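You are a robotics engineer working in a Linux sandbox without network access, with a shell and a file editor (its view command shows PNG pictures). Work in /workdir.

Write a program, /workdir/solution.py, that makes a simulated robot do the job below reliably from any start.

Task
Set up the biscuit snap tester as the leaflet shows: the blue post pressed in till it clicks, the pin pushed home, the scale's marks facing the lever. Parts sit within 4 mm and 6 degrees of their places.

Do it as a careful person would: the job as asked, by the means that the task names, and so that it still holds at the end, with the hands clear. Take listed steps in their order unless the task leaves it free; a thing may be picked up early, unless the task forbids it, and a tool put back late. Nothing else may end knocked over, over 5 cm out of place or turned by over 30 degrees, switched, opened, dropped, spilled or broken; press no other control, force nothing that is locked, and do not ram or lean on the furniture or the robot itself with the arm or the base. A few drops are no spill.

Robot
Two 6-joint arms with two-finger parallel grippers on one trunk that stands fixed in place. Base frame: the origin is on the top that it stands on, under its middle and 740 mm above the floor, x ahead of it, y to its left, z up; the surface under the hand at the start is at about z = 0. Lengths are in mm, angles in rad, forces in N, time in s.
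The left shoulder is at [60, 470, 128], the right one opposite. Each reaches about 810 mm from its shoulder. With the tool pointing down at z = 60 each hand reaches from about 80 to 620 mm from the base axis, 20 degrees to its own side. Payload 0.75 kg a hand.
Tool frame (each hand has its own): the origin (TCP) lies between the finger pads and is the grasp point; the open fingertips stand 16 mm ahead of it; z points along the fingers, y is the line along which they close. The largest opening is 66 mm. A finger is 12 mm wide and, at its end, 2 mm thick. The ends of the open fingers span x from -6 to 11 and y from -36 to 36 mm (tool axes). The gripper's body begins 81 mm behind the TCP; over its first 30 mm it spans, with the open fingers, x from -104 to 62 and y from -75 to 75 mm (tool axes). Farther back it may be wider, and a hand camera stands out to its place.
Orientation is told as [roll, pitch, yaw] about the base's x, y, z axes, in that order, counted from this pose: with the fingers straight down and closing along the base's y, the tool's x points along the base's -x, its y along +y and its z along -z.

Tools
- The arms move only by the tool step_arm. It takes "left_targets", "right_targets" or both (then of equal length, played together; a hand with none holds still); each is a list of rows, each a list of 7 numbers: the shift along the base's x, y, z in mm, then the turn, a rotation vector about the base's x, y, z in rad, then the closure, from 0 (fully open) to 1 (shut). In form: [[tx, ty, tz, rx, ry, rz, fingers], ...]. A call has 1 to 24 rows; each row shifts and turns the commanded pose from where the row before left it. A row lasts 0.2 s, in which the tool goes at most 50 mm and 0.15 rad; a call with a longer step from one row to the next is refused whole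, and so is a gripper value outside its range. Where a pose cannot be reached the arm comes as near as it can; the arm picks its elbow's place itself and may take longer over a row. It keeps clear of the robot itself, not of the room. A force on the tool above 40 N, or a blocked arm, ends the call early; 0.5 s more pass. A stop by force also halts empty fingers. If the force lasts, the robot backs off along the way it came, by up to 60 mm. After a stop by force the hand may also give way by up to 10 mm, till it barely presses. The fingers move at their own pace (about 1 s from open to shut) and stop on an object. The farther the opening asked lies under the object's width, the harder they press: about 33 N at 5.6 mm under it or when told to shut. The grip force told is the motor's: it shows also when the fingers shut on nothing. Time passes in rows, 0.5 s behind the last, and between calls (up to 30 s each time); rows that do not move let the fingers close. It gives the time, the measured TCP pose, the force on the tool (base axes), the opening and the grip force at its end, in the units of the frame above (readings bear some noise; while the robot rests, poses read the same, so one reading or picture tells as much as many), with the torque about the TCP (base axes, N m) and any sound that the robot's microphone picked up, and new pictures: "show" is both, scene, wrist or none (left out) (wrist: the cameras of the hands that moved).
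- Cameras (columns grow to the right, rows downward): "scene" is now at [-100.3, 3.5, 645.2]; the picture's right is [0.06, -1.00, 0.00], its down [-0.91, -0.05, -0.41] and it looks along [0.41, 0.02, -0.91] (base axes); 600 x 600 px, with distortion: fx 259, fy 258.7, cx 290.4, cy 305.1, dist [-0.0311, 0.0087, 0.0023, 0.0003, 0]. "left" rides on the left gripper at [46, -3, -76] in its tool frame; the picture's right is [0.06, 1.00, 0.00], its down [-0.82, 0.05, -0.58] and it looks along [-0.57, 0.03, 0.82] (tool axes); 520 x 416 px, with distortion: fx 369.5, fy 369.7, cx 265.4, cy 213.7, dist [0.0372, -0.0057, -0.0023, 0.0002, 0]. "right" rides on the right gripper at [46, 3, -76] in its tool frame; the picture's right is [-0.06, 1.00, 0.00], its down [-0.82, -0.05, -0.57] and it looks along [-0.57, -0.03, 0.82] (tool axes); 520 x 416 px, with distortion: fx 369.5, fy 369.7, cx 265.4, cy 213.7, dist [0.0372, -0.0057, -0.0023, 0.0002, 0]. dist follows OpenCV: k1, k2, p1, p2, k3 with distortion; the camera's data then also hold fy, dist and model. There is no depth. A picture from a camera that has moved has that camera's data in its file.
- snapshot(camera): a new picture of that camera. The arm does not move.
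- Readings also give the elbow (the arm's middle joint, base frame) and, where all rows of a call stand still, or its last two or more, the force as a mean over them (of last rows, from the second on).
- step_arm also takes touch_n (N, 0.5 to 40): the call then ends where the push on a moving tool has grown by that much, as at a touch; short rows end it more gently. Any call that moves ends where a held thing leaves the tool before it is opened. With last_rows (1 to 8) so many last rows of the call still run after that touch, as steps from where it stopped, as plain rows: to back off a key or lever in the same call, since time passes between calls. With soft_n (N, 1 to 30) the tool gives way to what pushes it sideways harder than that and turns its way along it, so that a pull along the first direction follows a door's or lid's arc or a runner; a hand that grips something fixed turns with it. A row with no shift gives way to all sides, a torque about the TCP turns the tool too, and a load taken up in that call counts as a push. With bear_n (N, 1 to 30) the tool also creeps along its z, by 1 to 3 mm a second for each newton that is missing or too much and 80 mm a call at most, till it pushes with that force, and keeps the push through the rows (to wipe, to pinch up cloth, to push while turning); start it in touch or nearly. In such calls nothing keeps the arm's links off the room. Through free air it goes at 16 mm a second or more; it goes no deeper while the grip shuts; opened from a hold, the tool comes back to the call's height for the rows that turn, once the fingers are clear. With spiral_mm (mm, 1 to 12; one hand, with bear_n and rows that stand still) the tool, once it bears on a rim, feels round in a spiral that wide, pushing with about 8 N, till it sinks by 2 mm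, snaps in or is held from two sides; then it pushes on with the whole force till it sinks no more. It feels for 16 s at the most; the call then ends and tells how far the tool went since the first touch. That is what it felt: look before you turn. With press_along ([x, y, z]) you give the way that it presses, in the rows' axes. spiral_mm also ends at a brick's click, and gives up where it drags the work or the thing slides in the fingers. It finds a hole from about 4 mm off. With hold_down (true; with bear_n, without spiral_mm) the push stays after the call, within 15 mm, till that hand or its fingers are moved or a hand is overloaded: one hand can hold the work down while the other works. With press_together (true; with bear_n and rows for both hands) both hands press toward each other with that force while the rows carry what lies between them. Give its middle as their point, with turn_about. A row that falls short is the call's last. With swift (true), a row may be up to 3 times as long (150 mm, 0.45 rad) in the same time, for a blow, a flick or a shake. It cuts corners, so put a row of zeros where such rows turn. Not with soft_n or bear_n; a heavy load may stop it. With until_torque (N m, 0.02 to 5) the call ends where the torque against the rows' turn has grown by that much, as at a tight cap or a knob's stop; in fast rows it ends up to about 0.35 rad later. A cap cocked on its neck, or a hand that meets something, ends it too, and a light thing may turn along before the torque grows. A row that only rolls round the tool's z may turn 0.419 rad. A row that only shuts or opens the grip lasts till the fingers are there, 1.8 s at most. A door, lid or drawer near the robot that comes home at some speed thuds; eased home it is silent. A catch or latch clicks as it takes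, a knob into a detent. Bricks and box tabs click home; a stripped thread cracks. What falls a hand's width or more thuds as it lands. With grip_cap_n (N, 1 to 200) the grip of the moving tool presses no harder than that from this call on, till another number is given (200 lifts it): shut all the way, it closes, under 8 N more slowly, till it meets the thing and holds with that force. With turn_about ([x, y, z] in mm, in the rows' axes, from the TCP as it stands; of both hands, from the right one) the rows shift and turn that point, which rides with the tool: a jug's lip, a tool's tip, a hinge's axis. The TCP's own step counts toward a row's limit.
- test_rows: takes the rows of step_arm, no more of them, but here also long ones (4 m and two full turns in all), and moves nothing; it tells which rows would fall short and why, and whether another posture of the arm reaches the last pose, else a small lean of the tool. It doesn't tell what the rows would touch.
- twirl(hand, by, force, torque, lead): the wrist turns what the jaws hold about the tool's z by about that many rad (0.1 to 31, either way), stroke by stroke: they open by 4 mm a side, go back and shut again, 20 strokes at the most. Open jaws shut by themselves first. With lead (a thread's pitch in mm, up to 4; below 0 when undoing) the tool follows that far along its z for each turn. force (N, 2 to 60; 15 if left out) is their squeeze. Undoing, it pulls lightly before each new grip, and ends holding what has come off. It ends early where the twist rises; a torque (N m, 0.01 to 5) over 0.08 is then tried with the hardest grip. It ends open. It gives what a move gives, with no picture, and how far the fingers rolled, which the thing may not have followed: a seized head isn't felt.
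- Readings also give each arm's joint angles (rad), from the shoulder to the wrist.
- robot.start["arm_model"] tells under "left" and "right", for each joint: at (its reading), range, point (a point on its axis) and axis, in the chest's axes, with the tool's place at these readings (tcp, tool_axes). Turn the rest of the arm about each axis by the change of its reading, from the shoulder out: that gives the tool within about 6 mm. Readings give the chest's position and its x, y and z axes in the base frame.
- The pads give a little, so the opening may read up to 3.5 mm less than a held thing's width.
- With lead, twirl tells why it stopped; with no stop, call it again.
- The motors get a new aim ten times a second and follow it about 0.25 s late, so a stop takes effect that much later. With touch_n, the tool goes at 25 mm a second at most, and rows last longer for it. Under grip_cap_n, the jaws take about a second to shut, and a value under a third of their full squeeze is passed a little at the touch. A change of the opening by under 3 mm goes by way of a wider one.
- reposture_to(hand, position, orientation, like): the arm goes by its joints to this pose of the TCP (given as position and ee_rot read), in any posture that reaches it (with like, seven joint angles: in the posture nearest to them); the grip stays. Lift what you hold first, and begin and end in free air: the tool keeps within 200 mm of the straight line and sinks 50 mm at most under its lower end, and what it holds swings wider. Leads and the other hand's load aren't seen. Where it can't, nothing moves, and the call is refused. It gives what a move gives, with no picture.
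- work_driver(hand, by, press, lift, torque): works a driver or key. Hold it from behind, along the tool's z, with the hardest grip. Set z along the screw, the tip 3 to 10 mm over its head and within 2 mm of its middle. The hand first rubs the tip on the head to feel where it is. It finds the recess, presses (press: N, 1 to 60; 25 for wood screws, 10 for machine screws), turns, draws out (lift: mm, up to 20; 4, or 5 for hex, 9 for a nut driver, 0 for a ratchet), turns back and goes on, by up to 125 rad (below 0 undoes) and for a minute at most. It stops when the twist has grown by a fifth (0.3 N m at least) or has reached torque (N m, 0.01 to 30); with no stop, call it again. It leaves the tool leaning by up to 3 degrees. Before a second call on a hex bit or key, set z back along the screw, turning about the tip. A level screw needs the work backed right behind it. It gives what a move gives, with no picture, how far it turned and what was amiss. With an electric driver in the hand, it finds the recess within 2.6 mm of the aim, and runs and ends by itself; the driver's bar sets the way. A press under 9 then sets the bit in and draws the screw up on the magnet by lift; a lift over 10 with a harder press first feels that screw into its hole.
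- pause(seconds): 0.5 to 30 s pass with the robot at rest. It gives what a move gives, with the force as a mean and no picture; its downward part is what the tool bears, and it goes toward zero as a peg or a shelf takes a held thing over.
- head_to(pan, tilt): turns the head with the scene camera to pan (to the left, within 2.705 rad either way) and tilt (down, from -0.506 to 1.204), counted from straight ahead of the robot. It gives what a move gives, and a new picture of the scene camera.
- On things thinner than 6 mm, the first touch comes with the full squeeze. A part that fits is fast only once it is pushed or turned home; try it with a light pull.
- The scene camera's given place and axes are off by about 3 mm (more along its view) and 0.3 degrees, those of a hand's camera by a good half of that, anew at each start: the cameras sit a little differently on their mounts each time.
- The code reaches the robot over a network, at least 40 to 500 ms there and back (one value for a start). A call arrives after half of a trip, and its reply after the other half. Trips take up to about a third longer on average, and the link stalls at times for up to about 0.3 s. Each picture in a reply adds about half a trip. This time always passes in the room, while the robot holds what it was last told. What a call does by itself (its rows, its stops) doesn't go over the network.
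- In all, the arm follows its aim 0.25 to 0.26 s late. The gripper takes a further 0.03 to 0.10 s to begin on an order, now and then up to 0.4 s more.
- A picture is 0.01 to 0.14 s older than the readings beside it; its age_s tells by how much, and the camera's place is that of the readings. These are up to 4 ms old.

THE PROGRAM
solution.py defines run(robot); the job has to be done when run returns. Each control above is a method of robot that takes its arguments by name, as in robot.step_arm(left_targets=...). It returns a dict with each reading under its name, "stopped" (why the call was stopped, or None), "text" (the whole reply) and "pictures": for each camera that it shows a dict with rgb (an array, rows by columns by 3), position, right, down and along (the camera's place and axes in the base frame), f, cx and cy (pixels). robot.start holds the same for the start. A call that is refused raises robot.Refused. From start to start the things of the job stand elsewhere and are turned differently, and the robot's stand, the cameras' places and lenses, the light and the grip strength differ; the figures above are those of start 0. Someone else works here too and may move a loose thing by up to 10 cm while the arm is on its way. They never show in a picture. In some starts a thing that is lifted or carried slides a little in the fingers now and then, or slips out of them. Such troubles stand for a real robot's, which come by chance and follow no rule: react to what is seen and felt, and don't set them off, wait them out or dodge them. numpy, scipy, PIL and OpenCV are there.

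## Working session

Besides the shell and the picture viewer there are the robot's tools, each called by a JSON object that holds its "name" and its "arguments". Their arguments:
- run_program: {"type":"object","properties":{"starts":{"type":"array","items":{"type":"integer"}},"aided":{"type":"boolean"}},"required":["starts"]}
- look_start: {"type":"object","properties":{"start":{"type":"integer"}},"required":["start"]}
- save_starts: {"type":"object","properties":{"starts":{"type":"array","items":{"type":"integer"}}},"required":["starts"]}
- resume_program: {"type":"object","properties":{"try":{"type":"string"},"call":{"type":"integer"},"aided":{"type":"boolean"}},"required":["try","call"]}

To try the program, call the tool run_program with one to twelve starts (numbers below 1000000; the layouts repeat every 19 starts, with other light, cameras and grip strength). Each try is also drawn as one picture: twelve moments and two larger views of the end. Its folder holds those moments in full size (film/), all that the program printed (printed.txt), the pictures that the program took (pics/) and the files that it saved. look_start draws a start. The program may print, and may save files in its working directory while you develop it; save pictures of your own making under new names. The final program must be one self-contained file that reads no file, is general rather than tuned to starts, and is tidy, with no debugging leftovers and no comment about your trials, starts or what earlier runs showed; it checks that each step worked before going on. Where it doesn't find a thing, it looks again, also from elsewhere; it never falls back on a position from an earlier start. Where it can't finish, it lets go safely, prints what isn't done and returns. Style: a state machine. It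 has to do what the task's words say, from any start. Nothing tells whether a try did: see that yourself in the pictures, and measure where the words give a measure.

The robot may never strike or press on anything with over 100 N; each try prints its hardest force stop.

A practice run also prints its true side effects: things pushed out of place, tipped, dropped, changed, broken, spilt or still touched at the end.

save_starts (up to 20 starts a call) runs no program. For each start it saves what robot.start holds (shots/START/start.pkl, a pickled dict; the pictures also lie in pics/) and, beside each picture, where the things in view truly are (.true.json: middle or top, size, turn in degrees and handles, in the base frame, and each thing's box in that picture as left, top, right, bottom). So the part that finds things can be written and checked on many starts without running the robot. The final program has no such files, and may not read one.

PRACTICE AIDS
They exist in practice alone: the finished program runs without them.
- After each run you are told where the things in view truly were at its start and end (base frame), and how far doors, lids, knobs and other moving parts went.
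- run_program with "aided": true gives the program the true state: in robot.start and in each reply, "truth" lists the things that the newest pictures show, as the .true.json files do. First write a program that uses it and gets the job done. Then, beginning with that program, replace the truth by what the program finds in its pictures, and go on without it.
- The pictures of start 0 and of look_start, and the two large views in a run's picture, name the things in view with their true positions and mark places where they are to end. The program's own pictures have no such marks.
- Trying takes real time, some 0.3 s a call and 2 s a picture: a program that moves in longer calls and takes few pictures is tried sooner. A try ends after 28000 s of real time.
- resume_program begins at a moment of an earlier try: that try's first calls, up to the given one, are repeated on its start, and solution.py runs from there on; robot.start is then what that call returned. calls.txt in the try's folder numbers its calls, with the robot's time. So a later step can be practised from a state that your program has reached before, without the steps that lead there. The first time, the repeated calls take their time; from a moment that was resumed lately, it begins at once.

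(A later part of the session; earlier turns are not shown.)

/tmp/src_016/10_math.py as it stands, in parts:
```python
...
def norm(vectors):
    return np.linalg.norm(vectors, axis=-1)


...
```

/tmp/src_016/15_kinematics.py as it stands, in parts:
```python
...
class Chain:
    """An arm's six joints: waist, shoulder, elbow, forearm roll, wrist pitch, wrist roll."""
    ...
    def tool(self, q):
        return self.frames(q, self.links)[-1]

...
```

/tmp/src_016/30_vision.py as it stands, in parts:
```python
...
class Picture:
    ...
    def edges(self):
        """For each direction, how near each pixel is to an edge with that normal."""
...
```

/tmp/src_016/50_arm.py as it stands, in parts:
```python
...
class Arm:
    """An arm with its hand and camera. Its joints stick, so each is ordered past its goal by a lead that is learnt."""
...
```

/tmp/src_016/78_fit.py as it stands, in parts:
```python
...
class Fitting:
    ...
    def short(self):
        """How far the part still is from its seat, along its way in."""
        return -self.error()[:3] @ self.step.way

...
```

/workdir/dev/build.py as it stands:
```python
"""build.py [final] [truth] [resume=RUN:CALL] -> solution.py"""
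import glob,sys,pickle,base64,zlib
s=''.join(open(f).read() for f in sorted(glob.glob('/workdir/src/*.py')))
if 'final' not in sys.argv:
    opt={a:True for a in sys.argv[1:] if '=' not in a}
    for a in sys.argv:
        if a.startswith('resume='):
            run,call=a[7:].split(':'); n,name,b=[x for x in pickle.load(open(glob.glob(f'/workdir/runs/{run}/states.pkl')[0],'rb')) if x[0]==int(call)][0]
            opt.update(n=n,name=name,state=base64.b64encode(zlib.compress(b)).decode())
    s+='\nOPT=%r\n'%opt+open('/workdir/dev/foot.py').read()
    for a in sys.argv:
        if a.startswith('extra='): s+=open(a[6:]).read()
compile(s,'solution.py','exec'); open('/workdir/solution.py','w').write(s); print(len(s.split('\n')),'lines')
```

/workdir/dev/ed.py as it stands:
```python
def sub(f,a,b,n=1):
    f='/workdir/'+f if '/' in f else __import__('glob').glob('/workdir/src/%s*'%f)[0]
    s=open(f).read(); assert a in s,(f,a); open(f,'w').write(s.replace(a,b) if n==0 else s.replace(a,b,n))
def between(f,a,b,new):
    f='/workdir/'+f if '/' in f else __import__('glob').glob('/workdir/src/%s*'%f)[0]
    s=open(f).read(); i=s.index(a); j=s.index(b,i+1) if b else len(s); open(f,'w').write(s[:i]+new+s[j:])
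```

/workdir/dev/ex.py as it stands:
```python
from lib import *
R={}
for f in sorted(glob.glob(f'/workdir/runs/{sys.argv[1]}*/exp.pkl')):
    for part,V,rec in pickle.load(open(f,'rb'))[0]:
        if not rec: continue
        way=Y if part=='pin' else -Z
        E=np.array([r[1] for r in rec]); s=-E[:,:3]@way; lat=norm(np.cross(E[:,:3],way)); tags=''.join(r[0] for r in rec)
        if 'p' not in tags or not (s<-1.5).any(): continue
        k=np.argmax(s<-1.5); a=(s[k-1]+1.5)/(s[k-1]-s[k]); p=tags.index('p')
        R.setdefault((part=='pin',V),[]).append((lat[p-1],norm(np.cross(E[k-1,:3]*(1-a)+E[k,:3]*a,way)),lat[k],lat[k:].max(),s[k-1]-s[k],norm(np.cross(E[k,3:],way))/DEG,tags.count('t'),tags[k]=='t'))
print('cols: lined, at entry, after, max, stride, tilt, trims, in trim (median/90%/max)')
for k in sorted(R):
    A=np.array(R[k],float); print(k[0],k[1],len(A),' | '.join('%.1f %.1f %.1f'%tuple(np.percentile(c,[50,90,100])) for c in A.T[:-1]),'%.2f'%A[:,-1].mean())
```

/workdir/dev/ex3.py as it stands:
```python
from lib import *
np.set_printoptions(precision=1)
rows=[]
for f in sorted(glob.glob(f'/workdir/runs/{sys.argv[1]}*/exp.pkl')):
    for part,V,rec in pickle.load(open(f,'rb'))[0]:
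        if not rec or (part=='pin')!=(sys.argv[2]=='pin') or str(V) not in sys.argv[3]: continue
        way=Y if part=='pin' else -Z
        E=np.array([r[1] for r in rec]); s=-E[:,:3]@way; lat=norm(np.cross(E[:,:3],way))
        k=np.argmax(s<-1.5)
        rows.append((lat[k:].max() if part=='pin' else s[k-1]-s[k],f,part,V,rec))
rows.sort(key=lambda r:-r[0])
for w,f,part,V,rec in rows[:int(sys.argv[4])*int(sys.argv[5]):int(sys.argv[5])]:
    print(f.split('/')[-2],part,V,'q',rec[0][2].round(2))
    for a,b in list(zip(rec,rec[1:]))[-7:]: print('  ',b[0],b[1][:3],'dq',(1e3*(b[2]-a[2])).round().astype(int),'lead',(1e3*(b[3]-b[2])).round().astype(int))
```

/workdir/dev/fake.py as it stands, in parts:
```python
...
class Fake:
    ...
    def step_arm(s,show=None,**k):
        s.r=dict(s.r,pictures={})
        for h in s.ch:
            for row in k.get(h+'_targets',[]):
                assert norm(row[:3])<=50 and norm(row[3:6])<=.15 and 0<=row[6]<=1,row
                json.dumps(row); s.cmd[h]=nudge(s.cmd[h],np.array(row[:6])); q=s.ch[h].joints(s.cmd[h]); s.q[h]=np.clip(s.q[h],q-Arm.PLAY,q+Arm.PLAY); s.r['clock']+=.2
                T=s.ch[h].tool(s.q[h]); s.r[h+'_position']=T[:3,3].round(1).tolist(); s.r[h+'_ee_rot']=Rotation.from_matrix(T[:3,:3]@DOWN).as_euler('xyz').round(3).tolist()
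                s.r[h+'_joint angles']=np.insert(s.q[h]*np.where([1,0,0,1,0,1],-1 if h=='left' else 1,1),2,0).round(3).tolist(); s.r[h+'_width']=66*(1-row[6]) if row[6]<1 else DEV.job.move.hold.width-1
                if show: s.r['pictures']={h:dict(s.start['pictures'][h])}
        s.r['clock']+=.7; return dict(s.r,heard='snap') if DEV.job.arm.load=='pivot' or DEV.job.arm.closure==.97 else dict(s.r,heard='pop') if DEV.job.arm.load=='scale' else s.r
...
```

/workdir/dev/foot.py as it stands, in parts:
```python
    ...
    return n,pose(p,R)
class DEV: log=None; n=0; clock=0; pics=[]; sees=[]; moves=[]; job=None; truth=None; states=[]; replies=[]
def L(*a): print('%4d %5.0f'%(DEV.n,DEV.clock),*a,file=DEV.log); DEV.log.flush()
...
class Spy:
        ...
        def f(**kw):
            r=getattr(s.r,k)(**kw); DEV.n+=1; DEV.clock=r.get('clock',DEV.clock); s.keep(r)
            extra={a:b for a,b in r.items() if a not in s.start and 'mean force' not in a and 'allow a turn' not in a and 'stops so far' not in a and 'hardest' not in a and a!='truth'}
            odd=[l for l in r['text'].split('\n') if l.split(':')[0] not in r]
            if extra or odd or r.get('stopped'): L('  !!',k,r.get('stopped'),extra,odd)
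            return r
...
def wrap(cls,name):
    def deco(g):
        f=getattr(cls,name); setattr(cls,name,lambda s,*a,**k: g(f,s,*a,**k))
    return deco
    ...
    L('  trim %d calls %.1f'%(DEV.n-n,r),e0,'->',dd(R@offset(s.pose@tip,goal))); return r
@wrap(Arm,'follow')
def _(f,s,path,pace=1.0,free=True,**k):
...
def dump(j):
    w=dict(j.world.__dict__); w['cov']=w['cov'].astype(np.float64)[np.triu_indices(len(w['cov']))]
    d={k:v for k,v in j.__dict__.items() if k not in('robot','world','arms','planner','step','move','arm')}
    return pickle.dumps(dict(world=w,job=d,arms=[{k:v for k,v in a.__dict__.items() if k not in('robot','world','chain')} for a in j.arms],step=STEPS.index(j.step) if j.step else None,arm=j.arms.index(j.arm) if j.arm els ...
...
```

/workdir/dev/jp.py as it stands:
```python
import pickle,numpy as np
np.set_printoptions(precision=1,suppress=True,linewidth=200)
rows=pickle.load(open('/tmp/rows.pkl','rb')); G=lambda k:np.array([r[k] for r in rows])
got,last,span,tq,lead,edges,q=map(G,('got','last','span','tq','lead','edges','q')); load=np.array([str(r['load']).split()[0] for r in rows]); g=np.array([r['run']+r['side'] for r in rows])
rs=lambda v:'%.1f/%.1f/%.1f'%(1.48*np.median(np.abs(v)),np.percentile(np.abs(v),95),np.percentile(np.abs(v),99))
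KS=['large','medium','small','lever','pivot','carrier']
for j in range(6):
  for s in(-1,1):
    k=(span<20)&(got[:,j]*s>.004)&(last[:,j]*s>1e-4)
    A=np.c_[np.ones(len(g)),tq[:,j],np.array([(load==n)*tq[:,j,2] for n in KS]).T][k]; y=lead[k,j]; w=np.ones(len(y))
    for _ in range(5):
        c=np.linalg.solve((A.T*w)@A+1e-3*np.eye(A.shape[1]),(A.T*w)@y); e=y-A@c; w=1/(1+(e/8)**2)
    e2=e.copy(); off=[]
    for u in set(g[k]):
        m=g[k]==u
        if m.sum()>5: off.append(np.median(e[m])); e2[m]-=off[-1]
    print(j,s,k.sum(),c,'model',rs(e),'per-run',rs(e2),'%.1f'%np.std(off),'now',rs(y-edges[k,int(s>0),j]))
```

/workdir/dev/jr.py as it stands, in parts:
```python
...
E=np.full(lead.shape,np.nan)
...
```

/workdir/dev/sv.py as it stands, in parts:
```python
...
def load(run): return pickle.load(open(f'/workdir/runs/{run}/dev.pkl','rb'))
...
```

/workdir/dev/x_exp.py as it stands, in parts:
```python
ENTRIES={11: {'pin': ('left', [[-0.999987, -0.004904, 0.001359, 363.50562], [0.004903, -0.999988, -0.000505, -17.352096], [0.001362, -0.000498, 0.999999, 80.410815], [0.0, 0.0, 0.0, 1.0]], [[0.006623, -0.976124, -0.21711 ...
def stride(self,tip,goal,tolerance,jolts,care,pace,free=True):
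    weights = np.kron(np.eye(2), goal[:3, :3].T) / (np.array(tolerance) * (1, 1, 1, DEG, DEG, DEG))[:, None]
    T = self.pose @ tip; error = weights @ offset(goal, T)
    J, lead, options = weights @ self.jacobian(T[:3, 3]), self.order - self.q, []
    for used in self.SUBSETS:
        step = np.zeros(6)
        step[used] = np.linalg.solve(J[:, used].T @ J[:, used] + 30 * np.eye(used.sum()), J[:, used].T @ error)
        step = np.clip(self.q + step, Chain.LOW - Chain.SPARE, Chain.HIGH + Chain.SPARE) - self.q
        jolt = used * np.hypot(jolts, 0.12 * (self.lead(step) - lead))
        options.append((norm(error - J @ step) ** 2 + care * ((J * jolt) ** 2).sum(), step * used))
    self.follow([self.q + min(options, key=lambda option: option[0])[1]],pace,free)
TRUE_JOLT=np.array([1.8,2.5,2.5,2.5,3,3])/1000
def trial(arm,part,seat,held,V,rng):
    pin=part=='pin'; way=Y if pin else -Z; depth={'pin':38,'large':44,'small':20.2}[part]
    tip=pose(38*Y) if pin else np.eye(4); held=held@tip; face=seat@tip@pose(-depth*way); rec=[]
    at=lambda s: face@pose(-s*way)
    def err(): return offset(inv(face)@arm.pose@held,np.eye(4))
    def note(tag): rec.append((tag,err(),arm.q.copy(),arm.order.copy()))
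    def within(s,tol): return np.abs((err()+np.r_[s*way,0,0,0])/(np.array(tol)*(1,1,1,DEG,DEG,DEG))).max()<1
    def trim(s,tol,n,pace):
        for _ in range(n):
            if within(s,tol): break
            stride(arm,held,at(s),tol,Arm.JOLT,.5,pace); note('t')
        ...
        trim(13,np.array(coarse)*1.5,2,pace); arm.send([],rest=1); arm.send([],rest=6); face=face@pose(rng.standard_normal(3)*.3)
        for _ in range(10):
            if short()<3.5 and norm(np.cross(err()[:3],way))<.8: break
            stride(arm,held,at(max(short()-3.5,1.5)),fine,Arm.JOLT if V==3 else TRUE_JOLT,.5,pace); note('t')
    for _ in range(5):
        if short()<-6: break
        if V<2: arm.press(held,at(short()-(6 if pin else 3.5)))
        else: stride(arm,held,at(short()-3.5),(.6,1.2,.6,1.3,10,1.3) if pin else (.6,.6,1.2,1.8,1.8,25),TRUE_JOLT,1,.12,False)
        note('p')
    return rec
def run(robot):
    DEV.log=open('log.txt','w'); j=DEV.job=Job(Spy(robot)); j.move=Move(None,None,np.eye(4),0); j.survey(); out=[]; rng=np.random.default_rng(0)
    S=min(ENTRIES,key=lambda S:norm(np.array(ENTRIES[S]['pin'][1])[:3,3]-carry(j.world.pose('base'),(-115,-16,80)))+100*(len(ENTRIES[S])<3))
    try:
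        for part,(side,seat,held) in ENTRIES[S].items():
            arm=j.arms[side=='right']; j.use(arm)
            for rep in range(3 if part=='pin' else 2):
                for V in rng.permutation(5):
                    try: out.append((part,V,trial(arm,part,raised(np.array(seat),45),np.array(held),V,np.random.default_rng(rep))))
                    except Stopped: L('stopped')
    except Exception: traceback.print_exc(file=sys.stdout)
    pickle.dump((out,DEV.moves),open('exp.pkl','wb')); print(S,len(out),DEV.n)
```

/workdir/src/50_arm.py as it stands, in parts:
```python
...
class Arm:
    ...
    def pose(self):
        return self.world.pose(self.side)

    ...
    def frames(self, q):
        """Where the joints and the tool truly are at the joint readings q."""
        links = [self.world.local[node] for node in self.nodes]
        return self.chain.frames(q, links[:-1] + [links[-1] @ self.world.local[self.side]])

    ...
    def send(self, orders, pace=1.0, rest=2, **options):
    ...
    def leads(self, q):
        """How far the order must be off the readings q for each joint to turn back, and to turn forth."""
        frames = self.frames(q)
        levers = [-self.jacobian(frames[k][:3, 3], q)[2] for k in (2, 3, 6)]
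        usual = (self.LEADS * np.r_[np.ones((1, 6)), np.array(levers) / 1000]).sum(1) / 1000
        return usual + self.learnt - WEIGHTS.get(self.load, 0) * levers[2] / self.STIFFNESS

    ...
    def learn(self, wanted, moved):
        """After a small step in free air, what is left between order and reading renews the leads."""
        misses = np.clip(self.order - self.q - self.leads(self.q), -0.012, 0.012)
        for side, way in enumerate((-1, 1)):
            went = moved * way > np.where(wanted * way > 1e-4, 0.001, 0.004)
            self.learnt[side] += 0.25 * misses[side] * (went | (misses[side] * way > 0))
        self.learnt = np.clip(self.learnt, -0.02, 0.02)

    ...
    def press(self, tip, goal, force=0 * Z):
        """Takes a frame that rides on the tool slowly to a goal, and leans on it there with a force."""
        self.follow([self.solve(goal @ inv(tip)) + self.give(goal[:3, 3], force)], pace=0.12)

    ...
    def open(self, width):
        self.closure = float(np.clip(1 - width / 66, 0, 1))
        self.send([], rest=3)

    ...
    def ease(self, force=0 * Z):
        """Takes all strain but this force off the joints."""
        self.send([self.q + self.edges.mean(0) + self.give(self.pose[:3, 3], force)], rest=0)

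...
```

```bash
cd /workdir && cat > /tmp/e2.py <<'E'
import sys; sys.path.insert(0,'/workdir/dev')
from ed import *
sub('50','self.edges.mean(0) + self.give','self.leads(self.q).mean(0) + self.give')
between('dev/foot.py',"@wrap(Arm,'follow')","    j=DEV.job\n    if not free","""@wrap(Arm,'press')
def _(f,s,*a,**k):
    DEV.free=False
    try: return f(s,*a,**k)
    finally: DEV.free=True
@wrap(Arm,'follow')
def _(f,s,path,pace=1.0,**k):
    q0,o0,free=s.q,s.order,DEV.free; f(s,path,pace,**k)
    DEV.moves.append(dict(n=DEV.n,side=s.side,q0=q0,o0=o0,edges=s.leads(s.q),pace=pace,path=np.array(path),q=s.q,o=s.order,free=free,load=s.load,force=s.reply.get(s.side+'_mean force')))
""")
sub('dev/foot.py','class DEV: log=None;','class DEV: free=True; log=None;')
sub('dev/fake.py','s.q[h]=np.clip(s.q[h],q-Arm.PLAY,q+Arm.PLAY);','E=s.E.get(h); s.q[h]=np.clip(s.q[h],q-E[1],q-E[0]);')
sub('dev/fake.py',"            for row in k.get(h+'_targets',[]):","            a=DEV.job.arms[h=='right']; s.E={h:a.leads(a.order)-a.learnt} if h+'_targets' in k else {}\n            for row in k.get(h+'_targets',[]):")
between('dev/x_exp.py','def stride','def trial','')
between('dev/x_exp.py','    def trim(s','    short=','''    def step(s,tol,pace):
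        q=arm.q; w=arm.stride(held,at(s),tol,pace); arm.learn(w,arm.q-q); note('t')
    def trim(s,tol,n,pace):
        for _ in range(n):
            if within(s,tol): break
            step(s,tol,pace)
''')
between('dev/x_exp.py','    if V<3:','        note(\'p\')','''    if V<3:
        trim(8,coarse,3,pace); arm.send([],rest=6); face=face@pose(rng.standard_normal(3)*.3)
        trim(2.7,fine,7,pace)
    else:
        fine=(.6,1.5,.6,1.3,10,1.3) if pin else (.6,.6,1.5,1.8,1.8,25)
        trim(13,np.array(coarse)*1.5,2,pace); arm.send([],rest=6); face=face@pose(rng.standard_normal(3)*.3)
        for _ in range(10):
            if short()<3.5 and norm(np.cross(err()[:3],way))<.8: break
            step(max(short()-3.5,1.5),fine,pace if V==3 else .04)
    for _ in range(5):
        if short()<-6: break
        if V<2: arm.press(held,at(short()-3.5))
        else: arm.stride(held,at(short()-3.5),(.6,1,.6,1.3,10,1.3) if pin else (.6,.6,1,1.8,1.8,25),.04 if V==4 else .12)
''')
E
python3 /tmp/e2.py;  python3 dev/build.py truth extra=dev/x_exp.py && export OMP_NUM_THREADS=1 OPENBLAS_NUM_THREADS=1 && time python3 dev/fake.py 11; rm -rf runs/01[78]*/pics
```

```text
2283 lines
11 35 470
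real	0m6.362s
user	0m6.215s
sys	0m0.061s
```

{"name": "run_program", "arguments": {"starts": [19,28,33,18,2,4,16], "aided": true}}

```text
start 19: the program ran to its end; ended at 754 s after 370 calls; force stops 0; side effects: none; picture: runs/019_start19/film.png
truly, at the start (base frame, mm): tester base middle [142.0, 114.0, 10.0], turned -90.0 degrees; guide post middle [254.0, 361.0, 43.0], turned -101.0 degrees; biscuit support middle [394.0, 80.0, 23.0], turned 74.0 degrees; biscuit support middle [20.0, 326.0, 23.0], turned -27.0 degrees; crumb cup middle [319.0, 475.0, 14.0], turned -33.0 degrees; scale plate middle [357.0, 176.0, 50.0], turned -26.0 degrees; finger biscuit middle [448.0, 392.0, 19.0], turned -118.0 degrees; lever arm middle [362.0, -353.0, 37.0], turned -91.0 degrees; pivot pin middle [297.0, -284.0, 34.0], turned -91.0 degrees; weight carrier middle [585.0, -231.0, 30.0], turned -54.0 degrees; large weight middle [294.0, 31.0, 6.0], turned 49.0 degrees; medium weight middle [250.0, -148.0, 6.0], turned 94.0 degrees; small weight middle [314.0, -88.0, 5.0], turned 36.0 degrees; pivot post middle [409.0, 307.0, 44.0], turned -92.0 degrees; biscuit rest middle [448.0, 392.0, 7.0], turned -118.0 degrees; leaflet middle [603.0, 78.0, 133.0], turned -93.0 degrees
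truly, at the end (base frame, mm): tester base middle [142.0, 114.0, 10.0], turned -90.0 degrees; guide post middle [254.0, 361.0, 43.0], turned -101.0 degrees; biscuit support middle [394.0, 80.0, 23.0], turned 74.0 degrees; biscuit support middle [20.0, 326.0, 23.0], turned -27.0 degrees; crumb cup middle [319.0, 475.0, 14.0], turned -33.0 degrees; scale plate middle [357.0, 176.0, 50.0], turned -26.0 degrees; finger biscuit middle [448.0, 392.0, 19.0], turned -118.0 degrees; pivot pin middle [297.0, -284.0, 34.0], turned -91.0 degrees; weight carrier middle [585.0, -231.0, 30.0], turned -54.0 degrees; large weight middle [294.0, 31.0, 6.0], turned 49.0 degrees; medium weight middle [250.0, -148.0, 6.0], turned 94.0 degrees; pivot post middle [409.0, 307.0, 44.0], turned -92.0 degrees; biscuit rest middle [448.0, 392.0, 7.0], turned -118.0 degrees; lever holder middle [327.0, -349.0, 20.0], turned -91.0 degrees
19 35 370

start 28: the program ran to its end; ended at 762 s after 371 calls; force stops 0; side effects: none; picture: runs/019_start28/film.png
truly, at the start (base frame, mm): tester base middle [403.0, 21.0, 10.0], turned -92.0 degrees; guide post middle [344.0, 378.0, 43.0], turned -75.0 degrees; biscuit support middle [194.0, 18.0, 23.0], turned 64.0 degrees; biscuit support middle [519.0, 430.0, 23.0], turned 78.0 degrees; crumb cup middle [437.0, 347.0, 14.0], turned 166.0 degrees; scale plate middle [373.0, 265.0, 50.0], turned 2.0 degrees; finger biscuit middle [220.0, 384.0, 19.0], turned -73.0 degrees; lever arm middle [424.0, -304.0, 37.0], turned -87.0 degrees; pivot pin middle [356.0, -238.0, 34.0], turned -87.0 degrees; weight carrier middle [174.0, -178.0, 30.0], turned -9.0 degrees; large weight middle [239.0, -52.0, 6.0], turned -78.0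 degrees; medium weight middle [180.0, 81.0, 6.0], turned -83.0 degrees; small weight middle [145.0, -29.0, 5.0], turned -75.0 degrees; pivot post middle [288.0, 216.0, 44.0], turned 70.0 degrees; leaflet middle [611.0, 77.0, 133.0], turned -90.0 degrees; biscuit rest middle [220.0, 384.0, 7.0], turned -73.0 degrees
truly, at the end (base frame, mm): tester base middle [403.0, 21.0, 10.0], turned -92.0 degrees; guide post middle [344.0, 378.0, 43.0], turned -75.0 degrees; biscuit support middle [194.0, 18.0, 23.0], turned 64.0 degrees; biscuit support middle [519.0, 430.0, 23.0], turned 78.0 degrees; crumb cup middle [437.0, 347.0, 14.0], turned 166.0 degrees; scale plate middle [373.0, 265.0, 50.0], turned 2.0 degrees; finger biscuit middle [220.0, 384.0, 19.0], turned -73.0 degrees; lever arm middle [424.0, -304.0, 37.0], turned -87.0 degrees; pivot pin middle [356.0, -238.0, 34.0], turned -87.0 degrees; weight carrier middle [174.0, -178.0, 30.0], turned -9.0 degrees; large weight middle [239.0, -52.0, 6.0], turned -78.0 degrees; medium weight middle [180.0, 81.0, 6.0], turned -83.0 degrees; small weight middle [145.0, -29.0, 5.0], turned -75.0 degrees; pivot post middle [288.0, 216.0, 44.0], turned 70.0 degrees; lever holder middle [389.0, -302.0, 20.0], turned -87.0 degrees; biscuit rest middle [220.0, 384.0, 7.0], turned -73.0 degrees
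28 35 371

start 33: the program ran to its end; ended at 936 s after 428 calls; force stops 0; side effects: none; picture: runs/019_start33/film.png
truly, at the start (base frame, mm): tester base middle [363.0, 45.0, 10.0], turned 110.0 degrees; guide post middle [203.0, 175.0, 43.0], turned -71.0 degrees; biscuit support middle [287.0, 298.0, 23.0], turned 132.0 degrees; biscuit support middle [385.0, 253.0, 23.0], turned -65.0 degrees; crumb cup middle [220.0, 369.0, 14.0], turned -83.0 degrees; scale plate middle [74.0, 307.0, 50.0], turned -169.0 degrees; finger biscuit middle [448.0, 384.0, 19.0], turned -96.0 degrees; lever arm middle [382.0, -339.0, 37.0], turned -88.0 degrees; pivot pin middle [314.0, -272.0, 34.0], turned -88.0 degrees; weight carrier middle [230.0, -249.0, 30.0], turned -22.0 degrees; large weight middle [194.0, -21.0, 6.0], turned -53.0 degrees; medium weight middle [467.0, -290.0, 6.0], turned 68.0 degrees; small weight middle [106.0, 41.0, 5.0], turned 146.0 degrees; pivot post middle [457.0, 250.0, 44.0], turned 28.0 degrees; biscuit rest middle [448.0, 384.0, 7.0], turned -96.0 degrees; leaflet middle [594.0, 23.0, 133.0], turned -88.0 degrees
truly, at the end (base frame, mm): tester base middle [363.0, 45.0, 10.0], turned 110.0 degrees; guide post middle [203.0, 175.0, 43.0], turned -71.0 degrees; biscuit support middle [287.0, 298.0, 23.0], turned 132.0 degrees; biscuit support middle [385.0, 253.0, 23.0], turned -65.0 degrees; crumb cup middle [220.0, 369.0, 14.0], turned -83.0 degrees; scale plate middle [74.0, 307.0, 50.0], turned -169.0 degrees; finger biscuit middle [448.0, 384.0, 19.0], turned -96.0 degrees; lever arm middle [382.0, -339.0, 37.0], turned -88.0 degrees; pivot pin middle [314.0, -272.0, 34.0], turned -88.0 degrees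; weight carrier middle [230.0, -249.0, 30.0], turned -22.0 degrees; large weight middle [194.0, -21.0, 6.0], turned -53.0 degrees; medium weight middle [467.0, -290.0, 6.0], turned 68.0 degrees; small weight middle [106.0, 41.0, 5.0], turned 146.0 degrees; pivot post middle [457.0, 250.0, 44.0], turned 28.0 degrees; lever holder middle [347.0, -336.0, 20.0], turned -88.0 degrees; leaflet middle [594.0, 23.0, 133.0], turned -88.0 degrees
33 35 428

start 18: the program ran to its end; ended at 680 s after 387 calls; force stops 0; side effects: none; picture: runs/019_start18/film.png
truly, at the start (base frame, mm): tester base middle [277.0, 16.0, 10.0], turned -85.0 degrees; guide post middle [389.0, 331.0, 43.0], turned -114.0 degrees; biscuit support middle [482.0, 272.0, 23.0], turned 43.0 degrees; biscuit support middle [120.0, 71.0, 23.0], turned -74.0 degrees; crumb cup middle [161.0, 235.0, 14.0], turned 124.0 degrees; scale plate middle [434.0, 59.0, 50.0], turned -73.0 degrees; finger biscuit middle [365.0, 405.0, 19.0], turned -92.0 degrees; lever arm middle [418.0, -357.0, 37.0], turned -87.0 degrees; pivot pin middle [348.0, -293.0, 34.0], turned -87.0 degrees; weight carrier middle [308.0, -204.0, 30.0], turned 106.0 degrees; large weight middle [405.0, -124.0, 6.0], turned 61.0 degrees; medium weight middle [213.0, -232.0, 6.0], turned -70.0 degrees; small weight middle [423.0, -5.0, 5.0], turned -12.0 degrees; pivot post middle [480.0, 370.0, 44.0], turned -161.0 degrees; leaflet middle [589.0, -91.0, 133.0], turned -96.0 degrees; biscuit rest middle [365.0, 405.0, 7.0], turned -92.0 degrees
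truly, at the end (base frame, mm): tester base middle [277.0, 16.0, 10.0], turned -85.0 degrees; guide post middle [389.0, 331.0, 43.0], turned -114.0 degrees; biscuit support middle [482.0, 272.0, 23.0], turned 43.0 degrees; biscuit support middle [120.0, 71.0, 23.0], turned -74.0 degrees; crumb cup middle [161.0, 235.0, 14.0], turned 124.0 degrees; scale plate middle [434.0, 59.0, 50.0], turned -73.0 degrees; finger biscuit middle [365.0, 405.0, 19.0], turned -92.0 degrees; lever arm middle [418.0, -357.0, 37.0], turned -87.0 degrees; pivot pin middle [348.0, -293.0, 34.0], turned -87.0 degrees; weight carrier middle [308.0, -204.0, 30.0], turned 106.0 degrees; large weight middle [405.0, -124.0, 6.0], turned 61.0 degrees; medium weight middle [213.0, -232.0, 6.0], turned -70.0 degrees; small weight middle [423.0, -5.0, 5.0], turned -12.0 degrees; pivot post middle [480.0, 370.0, 44.0], turned -161.0 degrees; biscuit rest middle [365.0, 405.0, 7.0], turned -92.0 degrees; leaflet middle [589.0, -91.0, 133.0], turned -96.0 degrees
18 35 387

start 2: the program ran to its end; ended at 716 s after 349 calls; force stops 0; side effects: none; picture: runs/019_start2/film.png
truly, at the start (base frame, mm): tester base middle [225.0, -64.0, 10.0], turned -97.0 degrees; guide post middle [297.0, 243.0, 43.0], turned -63.0 degrees; biscuit support middle [356.0, 68.0, 23.0], turned 83.0 degrees; biscuit support middle [425.0, 457.0, 23.0], turned 5.0 degrees; crumb cup middle [141.0, 298.0, 14.0], turned 89.0 degrees; scale plate middle [193.0, 159.0, 50.0], turned -179.0 degrees; finger biscuit middle [341.0, 374.0, 19.0], turned -77.0 degrees; lever arm middle [369.0, -376.0, 37.0], turned -77.0 degrees; pivot pin middle [289.0, -324.0, 34.0], turned -77.0 degrees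; weight carrier middle [403.0, -13.0, 30.0], turned -30.0 degrees; large weight middle [176.0, -349.0, 6.0], turned 82.0 degrees; medium weight middle [514.0, -325.0, 6.0], turned 16.0 degrees; small weight middle [575.0, -246.0, 5.0], turned 171.0 degrees; pivot post middle [275.0, 181.0, 44.0], turned -10.0 degrees; leaflet middle [574.0, 119.0, 133.0], turned -85.0 degrees; biscuit rest middle [341.0, 374.0, 7.0], turned -77.0 degrees
truly, at the end (base frame, mm): tester base middle [225.0, -64.0, 10.0], turned -97.0 degrees; guide post middle [297.0, 243.0, 43.0], turned -63.0 degrees; biscuit support middle [356.0, 68.0, 23.0], turned 83.0 degrees; biscuit support middle [425.0, 457.0, 23.0], turned 5.0 degrees; crumb cup middle [141.0, 298.0, 14.0], turned 89.0 degrees; scale plate middle [193.0, 159.0, 50.0], turned -179.0 degrees; finger biscuit middle [341.0, 374.0, 19.0], turned -77.0 degrees; lever arm middle [369.0, -376.0, 37.0], turned -77.0 degrees; pivot pin middle [289.0, -324.0, 34.0], turned -77.0 degrees; weight carrier middle [403.0, -13.0, 30.0], turned -30.0 degrees; large weight middle [176.0, -349.0, 6.0], turned 82.0 degrees; small weight middle [575.0, -246.0, 5.0], turned 171.0 degrees; pivot post middle [275.0, 181.0, 44.0], turned -10.0 degrees; biscuit rest middle [341.0, 374.0, 7.0], turned -77.0 degrees; lever holder middle [334.0, -381.0, 20.0], turned -77.0 degrees
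2 35 349

start 4: the program ran to its end; ended at 713 s after 378 calls; force stops 0; side effects: none; picture: runs/019_start4/film.png
truly, at the start (base frame, mm): tester base middle [323.0, 7.0, 10.0], turned -103.0 degrees; guide post middle [329.0, 262.0, 43.0], turned -127.0 degrees; biscuit support middle [415.0, 285.0, 23.0], turned 172.0 degrees; biscuit support middle [77.0, 269.0, 23.0], turned -139.0 degrees; crumb cup middle [197.0, 318.0, 14.0], turned -134.0 degrees; scale plate middle [341.0, 321.0, 50.0], turned -139.0 degrees; finger biscuit middle [327.0, 451.0, 19.0], turned -77.0 degrees; lever arm middle [465.0, -352.0, 37.0], turned -115.0 degrees; pivot pin middle [434.0, -262.0, 34.0], turned -115.0 degrees; weight carrier middle [139.0, -253.0, 30.0], turned -10.0 degrees; large weight middle [166.0, -98.0, 6.0], turned -151.0 degrees; medium weight middle [215.0, -218.0, 6.0], turned -132.0 degrees; small weight middle [80.0, -93.0, 5.0], turned 60.0 degrees; pivot post middle [478.0, 326.0, 44.0], turned 81.0 degrees; leaflet middle [550.0, 21.0, 133.0], turned -95.0 degrees; biscuit rest middle [327.0, 451.0, 7.0], turned -77.0 degrees
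truly, at the end (base frame, mm): tester base middle [323.0, 7.0, 10.0], turned -103.0 degrees; guide post middle [329.0, 262.0, 43.0], turned -127.0 degrees; biscuit support middle [415.0, 285.0, 23.0], turned 172.0 degrees; biscuit support middle [77.0, 269.0, 23.0], turned -139.0 degrees; crumb cup middle [197.0, 318.0, 14.0], turned -134.0 degrees; scale plate middle [341.0, 321.0, 50.0], turned -139.0 degrees; finger biscuit middle [327.0, 451.0, 19.0], turned -77.0 degrees; lever arm middle [465.0, -352.0, 37.0], turned -115.0 degrees; pivot pin middle [434.0, -262.0, 34.0], turned -115.0 degrees; weight carrier middle [139.0, -253.0, 30.0], turned -10.0 degrees; large weight middle [166.0, -98.0, 6.0], turned -151.0 degrees; medium weight middle [215.0, -218.0, 6.0], turned -132.0 degrees; small weight middle [80.0, -93.0, 5.0], turned 60.0 degrees; pivot post middle [478.0, 326.0, 44.0], turned 81.0 degrees; biscuit rest middle [327.0, 451.0, 7.0], turned -77.0 degrees; leaflet middle [550.0, 21.0, 133.0], turned -95.0 degrees
4 35 378

start 16: the program ran to its end; ended at 740 s after 351 calls; force stops 0; side effects: none; picture: runs/019_start16/film.png
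truly, at the start (base frame, mm): tester base middle [264.0, 38.0, 10.0], turned -93.0 degrees; guide post middle [224.0, 252.0, 43.0], turned -63.0 degrees; biscuit support middle [417.0, 107.0, 23.0], turned 60.0 degrees; biscuit support middle [226.0, 355.0, 23.0], turned -150.0 degrees; crumb cup middle [42.0, 286.0, 14.0], turned 110.0 degrees; scale plate middle [362.0, 219.0, 50.0], turned 106.0 degrees; finger biscuit middle [436.0, 330.0, 19.0], turned -72.0 degrees; lever arm middle [423.0, -346.0, 37.0], turned -107.0 degrees; pivot pin middle [380.0, -261.0, 34.0], turned -107.0 degrees; weight carrier middle [326.0, -443.0, 28.0], turned 9.0 degrees; large weight middle [415.0, -95.0, 6.0], turned 171.0 degrees; medium weight middle [79.0, -202.0, 6.0], turned 4.0 degrees; small weight middle [233.0, -155.0, 5.0], turned 98.0 degrees; pivot post middle [414.0, 4.0, 44.0], turned 50.0 degrees; biscuit rest middle [436.0, 330.0, 7.0], turned -72.0 degrees; leaflet middle [596.0, 34.0, 133.0], turned -87.0 degrees
truly, at the end (base frame, mm): tester base middle [264.0, 38.0, 10.0], turned -93.0 degrees; guide post middle [224.0, 252.0, 43.0], turned -63.0 degrees; biscuit support middle [417.0, 107.0, 23.0], turned 60.0 degrees; biscuit support middle [226.0, 355.0, 23.0], turned -150.0 degrees; crumb cup middle [42.0, 286.0, 14.0], turned 110.0 degrees; scale plate middle [362.0, 219.0, 50.0], turned 106.0 degrees; finger biscuit middle [436.0, 330.0, 19.0], turned -72.0 degrees; lever arm middle [423.0, -346.0, 37.0], turned -107.0 degrees; pivot pin middle [380.0, -261.0, 34.0], turned -107.0 degrees; weight carrier middle [326.0, -443.0, 28.0], turned 9.0 degrees; large weight middle [415.0, -95.0, 6.0], turned 171.0 degrees; medium weight middle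 [79.0, -202.0, 6.0], turned 4.0 degrees; small weight middle [233.0, -155.0, 5.0], turned 98.0 degrees; pivot post middle [414.0, 4.0, 44.0], turned 50.0 degrees; biscuit rest middle [436.0, 330.0, 7.0], turned -72.0 degrees; lever holder middle [391.0, -332.0, 20.0], turned -107.0 degrees
16 35 351
```

```bash
cd /workdir/dev && python3 ex.py 019
```

```text
cols: lined, at entry, after, max, stride, tilt, trims, in trim (median/90%/max)
False 0 28 0.4 0.6 0.7 | 0.6 1.0 1.4 | 0.7 1.3 1.5 | 0.9 1.3 2.5 | 3.6 4.8 5.2 | 0.2 0.3 0.5 | 3.0 4.0 8.0 0.00
False 1 28 0.4 0.7 0.7 | 0.5 1.2 1.4 | 0.6 1.3 2.0 | 0.8 1.7 2.0 | 3.6 5.4 5.9 | 0.2 0.3 0.4 | 3.0 6.0 8.0 0.00
False 2 28 0.4 0.7 0.8 | 0.4 0.7 1.0 | 0.4 0.8 0.9 | 0.6 1.0 1.4 | 3.8 5.3 9.1 | 0.3 0.7 0.8 | 3.0 4.0 6.0 0.04
False 3 28 0.3 0.6 0.8 | 0.4 0.7 1.3 | 0.5 0.6 1.2 | 0.6 1.2 1.4 | 3.3 4.9 6.0 | 0.4 0.8 1.0 | 5.0 7.3 9.0 0.00
False 4 28 0.4 0.6 0.7 | 0.4 0.9 1.0 | 0.5 1.1 2.2 | 0.8 1.2 2.2 | 3.5 4.2 5.1 | 0.5 0.9 1.0 | 4.0 5.0 6.0 0.00
True 0 21 0.4 1.0 3.1 | 0.8 3.1 4.8 | 0.8 3.0 4.0 | 1.5 3.2 7.7 | 3.5 4.6 4.9 | 0.1 0.3 0.3 | 4.0 10.0 10.0 0.00
True 1 21 0.3 0.6 2.9 | 0.7 3.4 6.1 | 1.0 3.3 6.5 | 1.2 3.3 8.3 | 3.5 4.5 5.0 | 0.2 0.4 0.4 | 4.0 8.0 10.0 0.00
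True 2 21 0.4 0.5 0.6 | 0.7 1.6 2.2 | 1.0 2.1 2.5 | 1.4 2.3 2.5 | 3.5 4.6 4.6 | 0.3 0.6 0.9 | 3.0 8.0 10.0 0.00
True 3 21 0.5 0.7 0.8 | 0.8 1.6 2.4 | 0.8 1.9 2.8 | 1.5 2.6 3.6 | 3.3 3.9 4.0 | 0.5 0.8 0.9 | 5.0 7.0 10.0 0.00
True 4 21 0.6 0.8 0.8 | 0.7 1.3 2.5 | 0.8 1.7 2.6 | 1.2 2.3 6.0 | 3.7 4.3 4.6 | 0.3 0.6 1.0 | 5.0 9.0 10.0 0.00
```

```bash
cd /workdir/dev && cat > jo.py <<'E'
"""jo.py PREFIX... -> /tmp/rows.pkl (free moves with lead features)"""
from lib import *
R={}
for p in sys.argv[1:]:
    for d in sorted(glob.glob(f'/workdir/runs/{p}*')):
        R[d.split('/')[-1]]=[dict(m,free=True) for m in pickle.load(open(d+'/exp.pkl','rb'))[1]] if os.path.exists(d+'/exp.pkl') else pickle.load(open(d+'/dev.pkl','rb'))['moves']
ch=Chain((0,0,0)); rows=[]
for r,M in R.items():
    for m in M:
        if not m['free']: continue
        last=m['path'][-1]-(m['path'][-2] if len(m['path'])>1 else m['q0']); got=m['q']-m['q0']; q=m['q']
        F=ch.frames(q,ch.links); span=norm(np.ptp([ch.tool(x)[:3,3] for x in [m['q0'],*m['path']]],axis=0))
        tq=np.array([[np.cross(F[k][:3,3]-F[j][:3,3],-Z)@(F[j][:3,:3]@Chain.AXES[j])/1000*(k>j) for k in(2,3,6)] for j in range(6)])
        rows.append(dict(run=r,side=m['side'],n=m['n'],pace=m['pace'],last=last,got=got,q=q,span=span,tq=tq,lead=1e3*(m['o']-q),edges=1e3*m['edges'],load=m['load'],single=len(m['path'])==1,lead0=1e3*(m['o0']-m['q0'])))
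pickle.dump(rows,open('/tmp/rows.pkl','wb')); print(len(rows))
E
python3 jo.py 019; python3 jp.py | sed 's/  0\.  *0\.  *0\.  *0\.  *0\.  *0\. *\]/]/'; python3 ex3.py 019 pin 12 4 2
```

```text
2359
0 -1 358 [-2.  0.  0.  0.] model 1.4/2.7/3.8 per-run 1.4/2.6/3.7 0.6 now 1.5/3.1/4.0
0 1 289 [2.5 0.  0.  0.] model 2.6/4.7/6.7 per-run 2.6/4.5/7.0 0.9 now 2.8/4.8/6.7
1 -1 92 [-13.  -33.4 -22.2 -21.9 ] model 3.3/5.3/8.1 per-run 3.1/5.5/6.8 1.4 now 3.5/8.0/9.7
1 1 195 [-21.9 -93.9 100.  -25.9 ] model 3.0/5.7/7.5 per-run 2.9/4.6/7.2 1.2 now 2.8/5.7/7.3
2 -1 132 [-12.3   0.  -21.4  19.4 ] model 5.2/14.5/19.8 per-run 5.3/15.1/18.6 1.0 now 5.6/15.2/19.5
2 1 875 [ 0.2  0.   1.8 -5.1] model 4.4/10.1/16.3 per-run 4.5/10.0/16.1 1.1 now 4.1/8.8/13.9
3 -1 277 [  -2.5    0.     0.  -110.2  ] model 3.5/5.9/7.6 per-run 2.7/5.7/7.3 1.5 now 3.7/6.1/11.0
3 1 352 [  1.2   0.    0.  -76.1 ] model 3.2/6.3/7.6 per-run 2.9/6.3/7.6 0.9 now 3.6/5.6/7.6
4 -1 1114 [ -2.4   0.    0.  -22.5 ] model 4.6/8.9/12.0 per-run 4.3/8.4/11.4 1.9 now 4.2/8.1/10.7
4 1 171 [ 2.5  0.   0.  -8. ] model 5.2/11.2/13.1 per-run 4.5/10.4/12.9 2.0 now 4.7/11.4/12.9
5 -1 643 [-2.4  0.   0.  -0. ] model 3.8/7.5/9.8 per-run 3.5/6.5/8.9 1.7 now 3.8/7.1/8.6
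5 1 644 [3.2 0.  0.  0.] model 3.5/7.7/10.8 per-run 3.3/6.9/9.4 1.2 now 3.6/7.1/9.2
019_start33 pin 1 q [-0.8  0.9  0.5 -0.3  1.3  2.1]
   t [-1.  -2.5  1.9] dq [ 2  0  4 -8 -9 12] lead [  5 -32 -11  -9   7   2]
   t [ 1.  -2.7 -1.3] dq [ 2  0  9 -1  3  2] lead [  4 -32 -17  -5   4   3]
   t [ 0.1 -3.1  1.2] dq [ 2  0 -6 -7 -1  3] lead [  4 -33 -12 -12   1   4]
   t [-0.5 -2.9  0.7] dq [ -5  -2   2  14  -3 -11] lead [ -1 -31 -18  -3   9  -1]
   p [-0.8 -0.3  5.7] dq [  1 -66 123 -25 -90  32] lead [  4 -53   5 -14  -6   8]
   p [-0.8  3.5  6.5] dq [ -5 -17  32  -3 -21   5] lead [ -1 -43 -13 -10   7   1]
   p [-1.5  6.1  8.1] dq [ -5  -5   4   5  -2 -14] lead [ -2 -48   3  -5  -2   4]
019_start33 pin 1 q [-0.8  0.9  0.5 -0.3  1.3  2.1]
   t [ 0.1 -3.4 -5.1] dq [-10  -2  19  12  -7 -15] lead [ -2 -31 -28  -4  15  -3]
   t [ 0.3 -2.4  4.4] dq [  0   0 -31  -3  23   1] lead [  0 -33   1  -7  -7   5]
   t [ 0.2 -2.4  2.6] dq [ 0 -1  7  0 -5  0] lead [  0 -32  -2  -5  -6   6]
   t [ 0.1 -2.4  0.3] dq [ 0 -1  9  0 -7  3] lead [  0 -31  -8  -4  -1   3]
   p [-0.7  0.9  3.4] dq [  -2  -79  155  -21 -115   30] lead [ -1 -50  -1 -12  -3   9]
   p [0.2 4.1 3.3] dq [ -3 -10  20  -4  -8   5] lead [ -3 -49  -4  -7  -4   1]
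   p [0.8 6.5 2.9] dq [ -4 -12  24   0 -14   0] lead [ -5 -45 -12  -1   1 -10]
019_start33 pin 2 q [-0.8  0.9  0.5 -0.3  1.3  2.1]
   t [-0.6 -8.3 -0.2] dq [-22  -1  -2  28  17 -36] lead [ -2 -31 -20   0  14  -7]
   t [ 0.1 -1.8  0.3] dq [ -5  -1   0 -11  13  -4] lead [ -3 -32 -16  -4   7  -5]
   t [ 0.2 -3.   0.4] dq [ 0 -1  0  4 -1  2] lead [  0 -32 -15   1   0  -4]
   p [ 0.4  0.  -1.2] dq [ -6  -1   5   7   3 -11] lead [ -2 -31 -20  -4  10  -3]
   p [0.6 3.5 2.4] dq [-10   2 -22  19  21 -14] lead [ -3 -34  -5  -2  -2  -6]
   p [ 0.1  7.2 -0. ] dq [ -9  -1   7  12  -1 -14] lead [ -1 -31 -15  -4   5  -5]
019_start2 pin 1 q [ 1.5  0.5  1.1 -0.2  1.3  1.6]
   t [ 0.1 -8.6 -0.5] dq [-28   1  -5  11   5 -36] lead [ -1 -27  -9  -4  -2   0]
   t [-1.1 -3.   0.7] dq [-11   0  -2   0  -3 -11] lead [ -2 -26  -5  -4   0  -1]
   t [ 0.1 -3.2  0.4] dq [-1  0 -1  3  6 -1] lead [ -3 -26  -5   1  -3  -3]
   p [-0.5  1.   1.9] dq [-6 -1 -1 -4 -4 -6] lead [ -1 -46   3  -7  -9   1]
   p [-0.4  5.2 -0.9] dq [-8  2  5  1 -8 -5] lead [-1 -7 -4  0 -2 -2]
   p [-0.7  9.  -2.2] dq [ -7   4  -4   1   1 -10] lead [ -2 -10 -10   0   2  -1]
```

```bash
cd /workdir/dev && python3 jr.py 2>&1 | grep -v Warn | sed -n '1,10p;23p'; cat > js.py <<'E'
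from lib import *
from jq import *
ch=Chain((0,0,0)); o=q+lead/1e3; T=np.array([ch.tool(x) for x in o]); d=np.r_[99,norm(np.diff(T[:,:3,3],axis=0))]; T2=np.array([ch.tool(x) for x in q]); d2=np.r_[99,norm(np.diff(T2[:,:3,3],axis=0))]
dn=np.r_[0,np.diff(n)]; B=[0,1.5,3,4,5,7,10,15,30]
for j in(0,2,4,5):
    dE=np.r_[np.nan,np.diff(E[:,j])]; same=np.r_[False,np.sign(last[1:,j])==np.sign(last[:-1,j])]&(dn==1)&(q[:,2]>1.1)
    print(j,[ '%.1f(%d)'%(np.nanstd(dE[k])/1.41,np.isfinite(dE[k]).sum()) for k in[same&(d>a)&(d<=b) for a,b in zip(B,B[1:])]])
E
python3 js.py 2>&1 | grep -v -i "warn\|var =" 
```

```text
[[ 1.    0.03 -0.08 -0.62  0.02  0.66]
 [ 0.03  1.   -0.8  -0.05  0.66  0.04]
 [-0.08 -0.8   1.   -0.08 -0.88  0.09]
 [-0.62 -0.05 -0.08  1.    0.03 -0.58]
 [ 0.02  0.66 -0.88  0.03  1.   -0.09]
 [ 0.66  0.04  0.09 -0.58 -0.09  1.  ]]
lag 1 [0.28 0.33 0.3  0.31 0.34 0.28]
lag 2 [0.24 0.37 0.24 0.17 0.27 0.11]
lag 3 [0.2  0.35 0.24 0.21 0.24 0.16]
lag 5 [0.08 0.14 0.18 0.05 0.16 0.1 ]
elbow sd by q [np.float64(8.6), np.float64(5.4), np.float64(4.6), np.float64(4.0), np.float64(3.7), np.float64(2.4)]
0 ['2.1(6)', '2.6(27)', '1.8(61)', '2.0(40)', '1.4(16)', '2.9(3)', '1.6(3)', '1.5(6)']
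2 ['2.8(15)', '2.7(98)', '2.9(105)', '2.4(63)', '3.6(22)', '3.8(10)', '2.6(23)', '2.7(20)']
4 ['3.0(20)', '2.6(117)', '2.7(134)', '2.9(79)', '3.2(27)', '4.4(13)', '2.4(25)', '2.9(22)']
5 ['3.5(18)', '3.1(91)', '2.7(108)', '3.4(62)', '2.9(22)', '2.8(17)', '3.0(15)', '2.6(9)']
```

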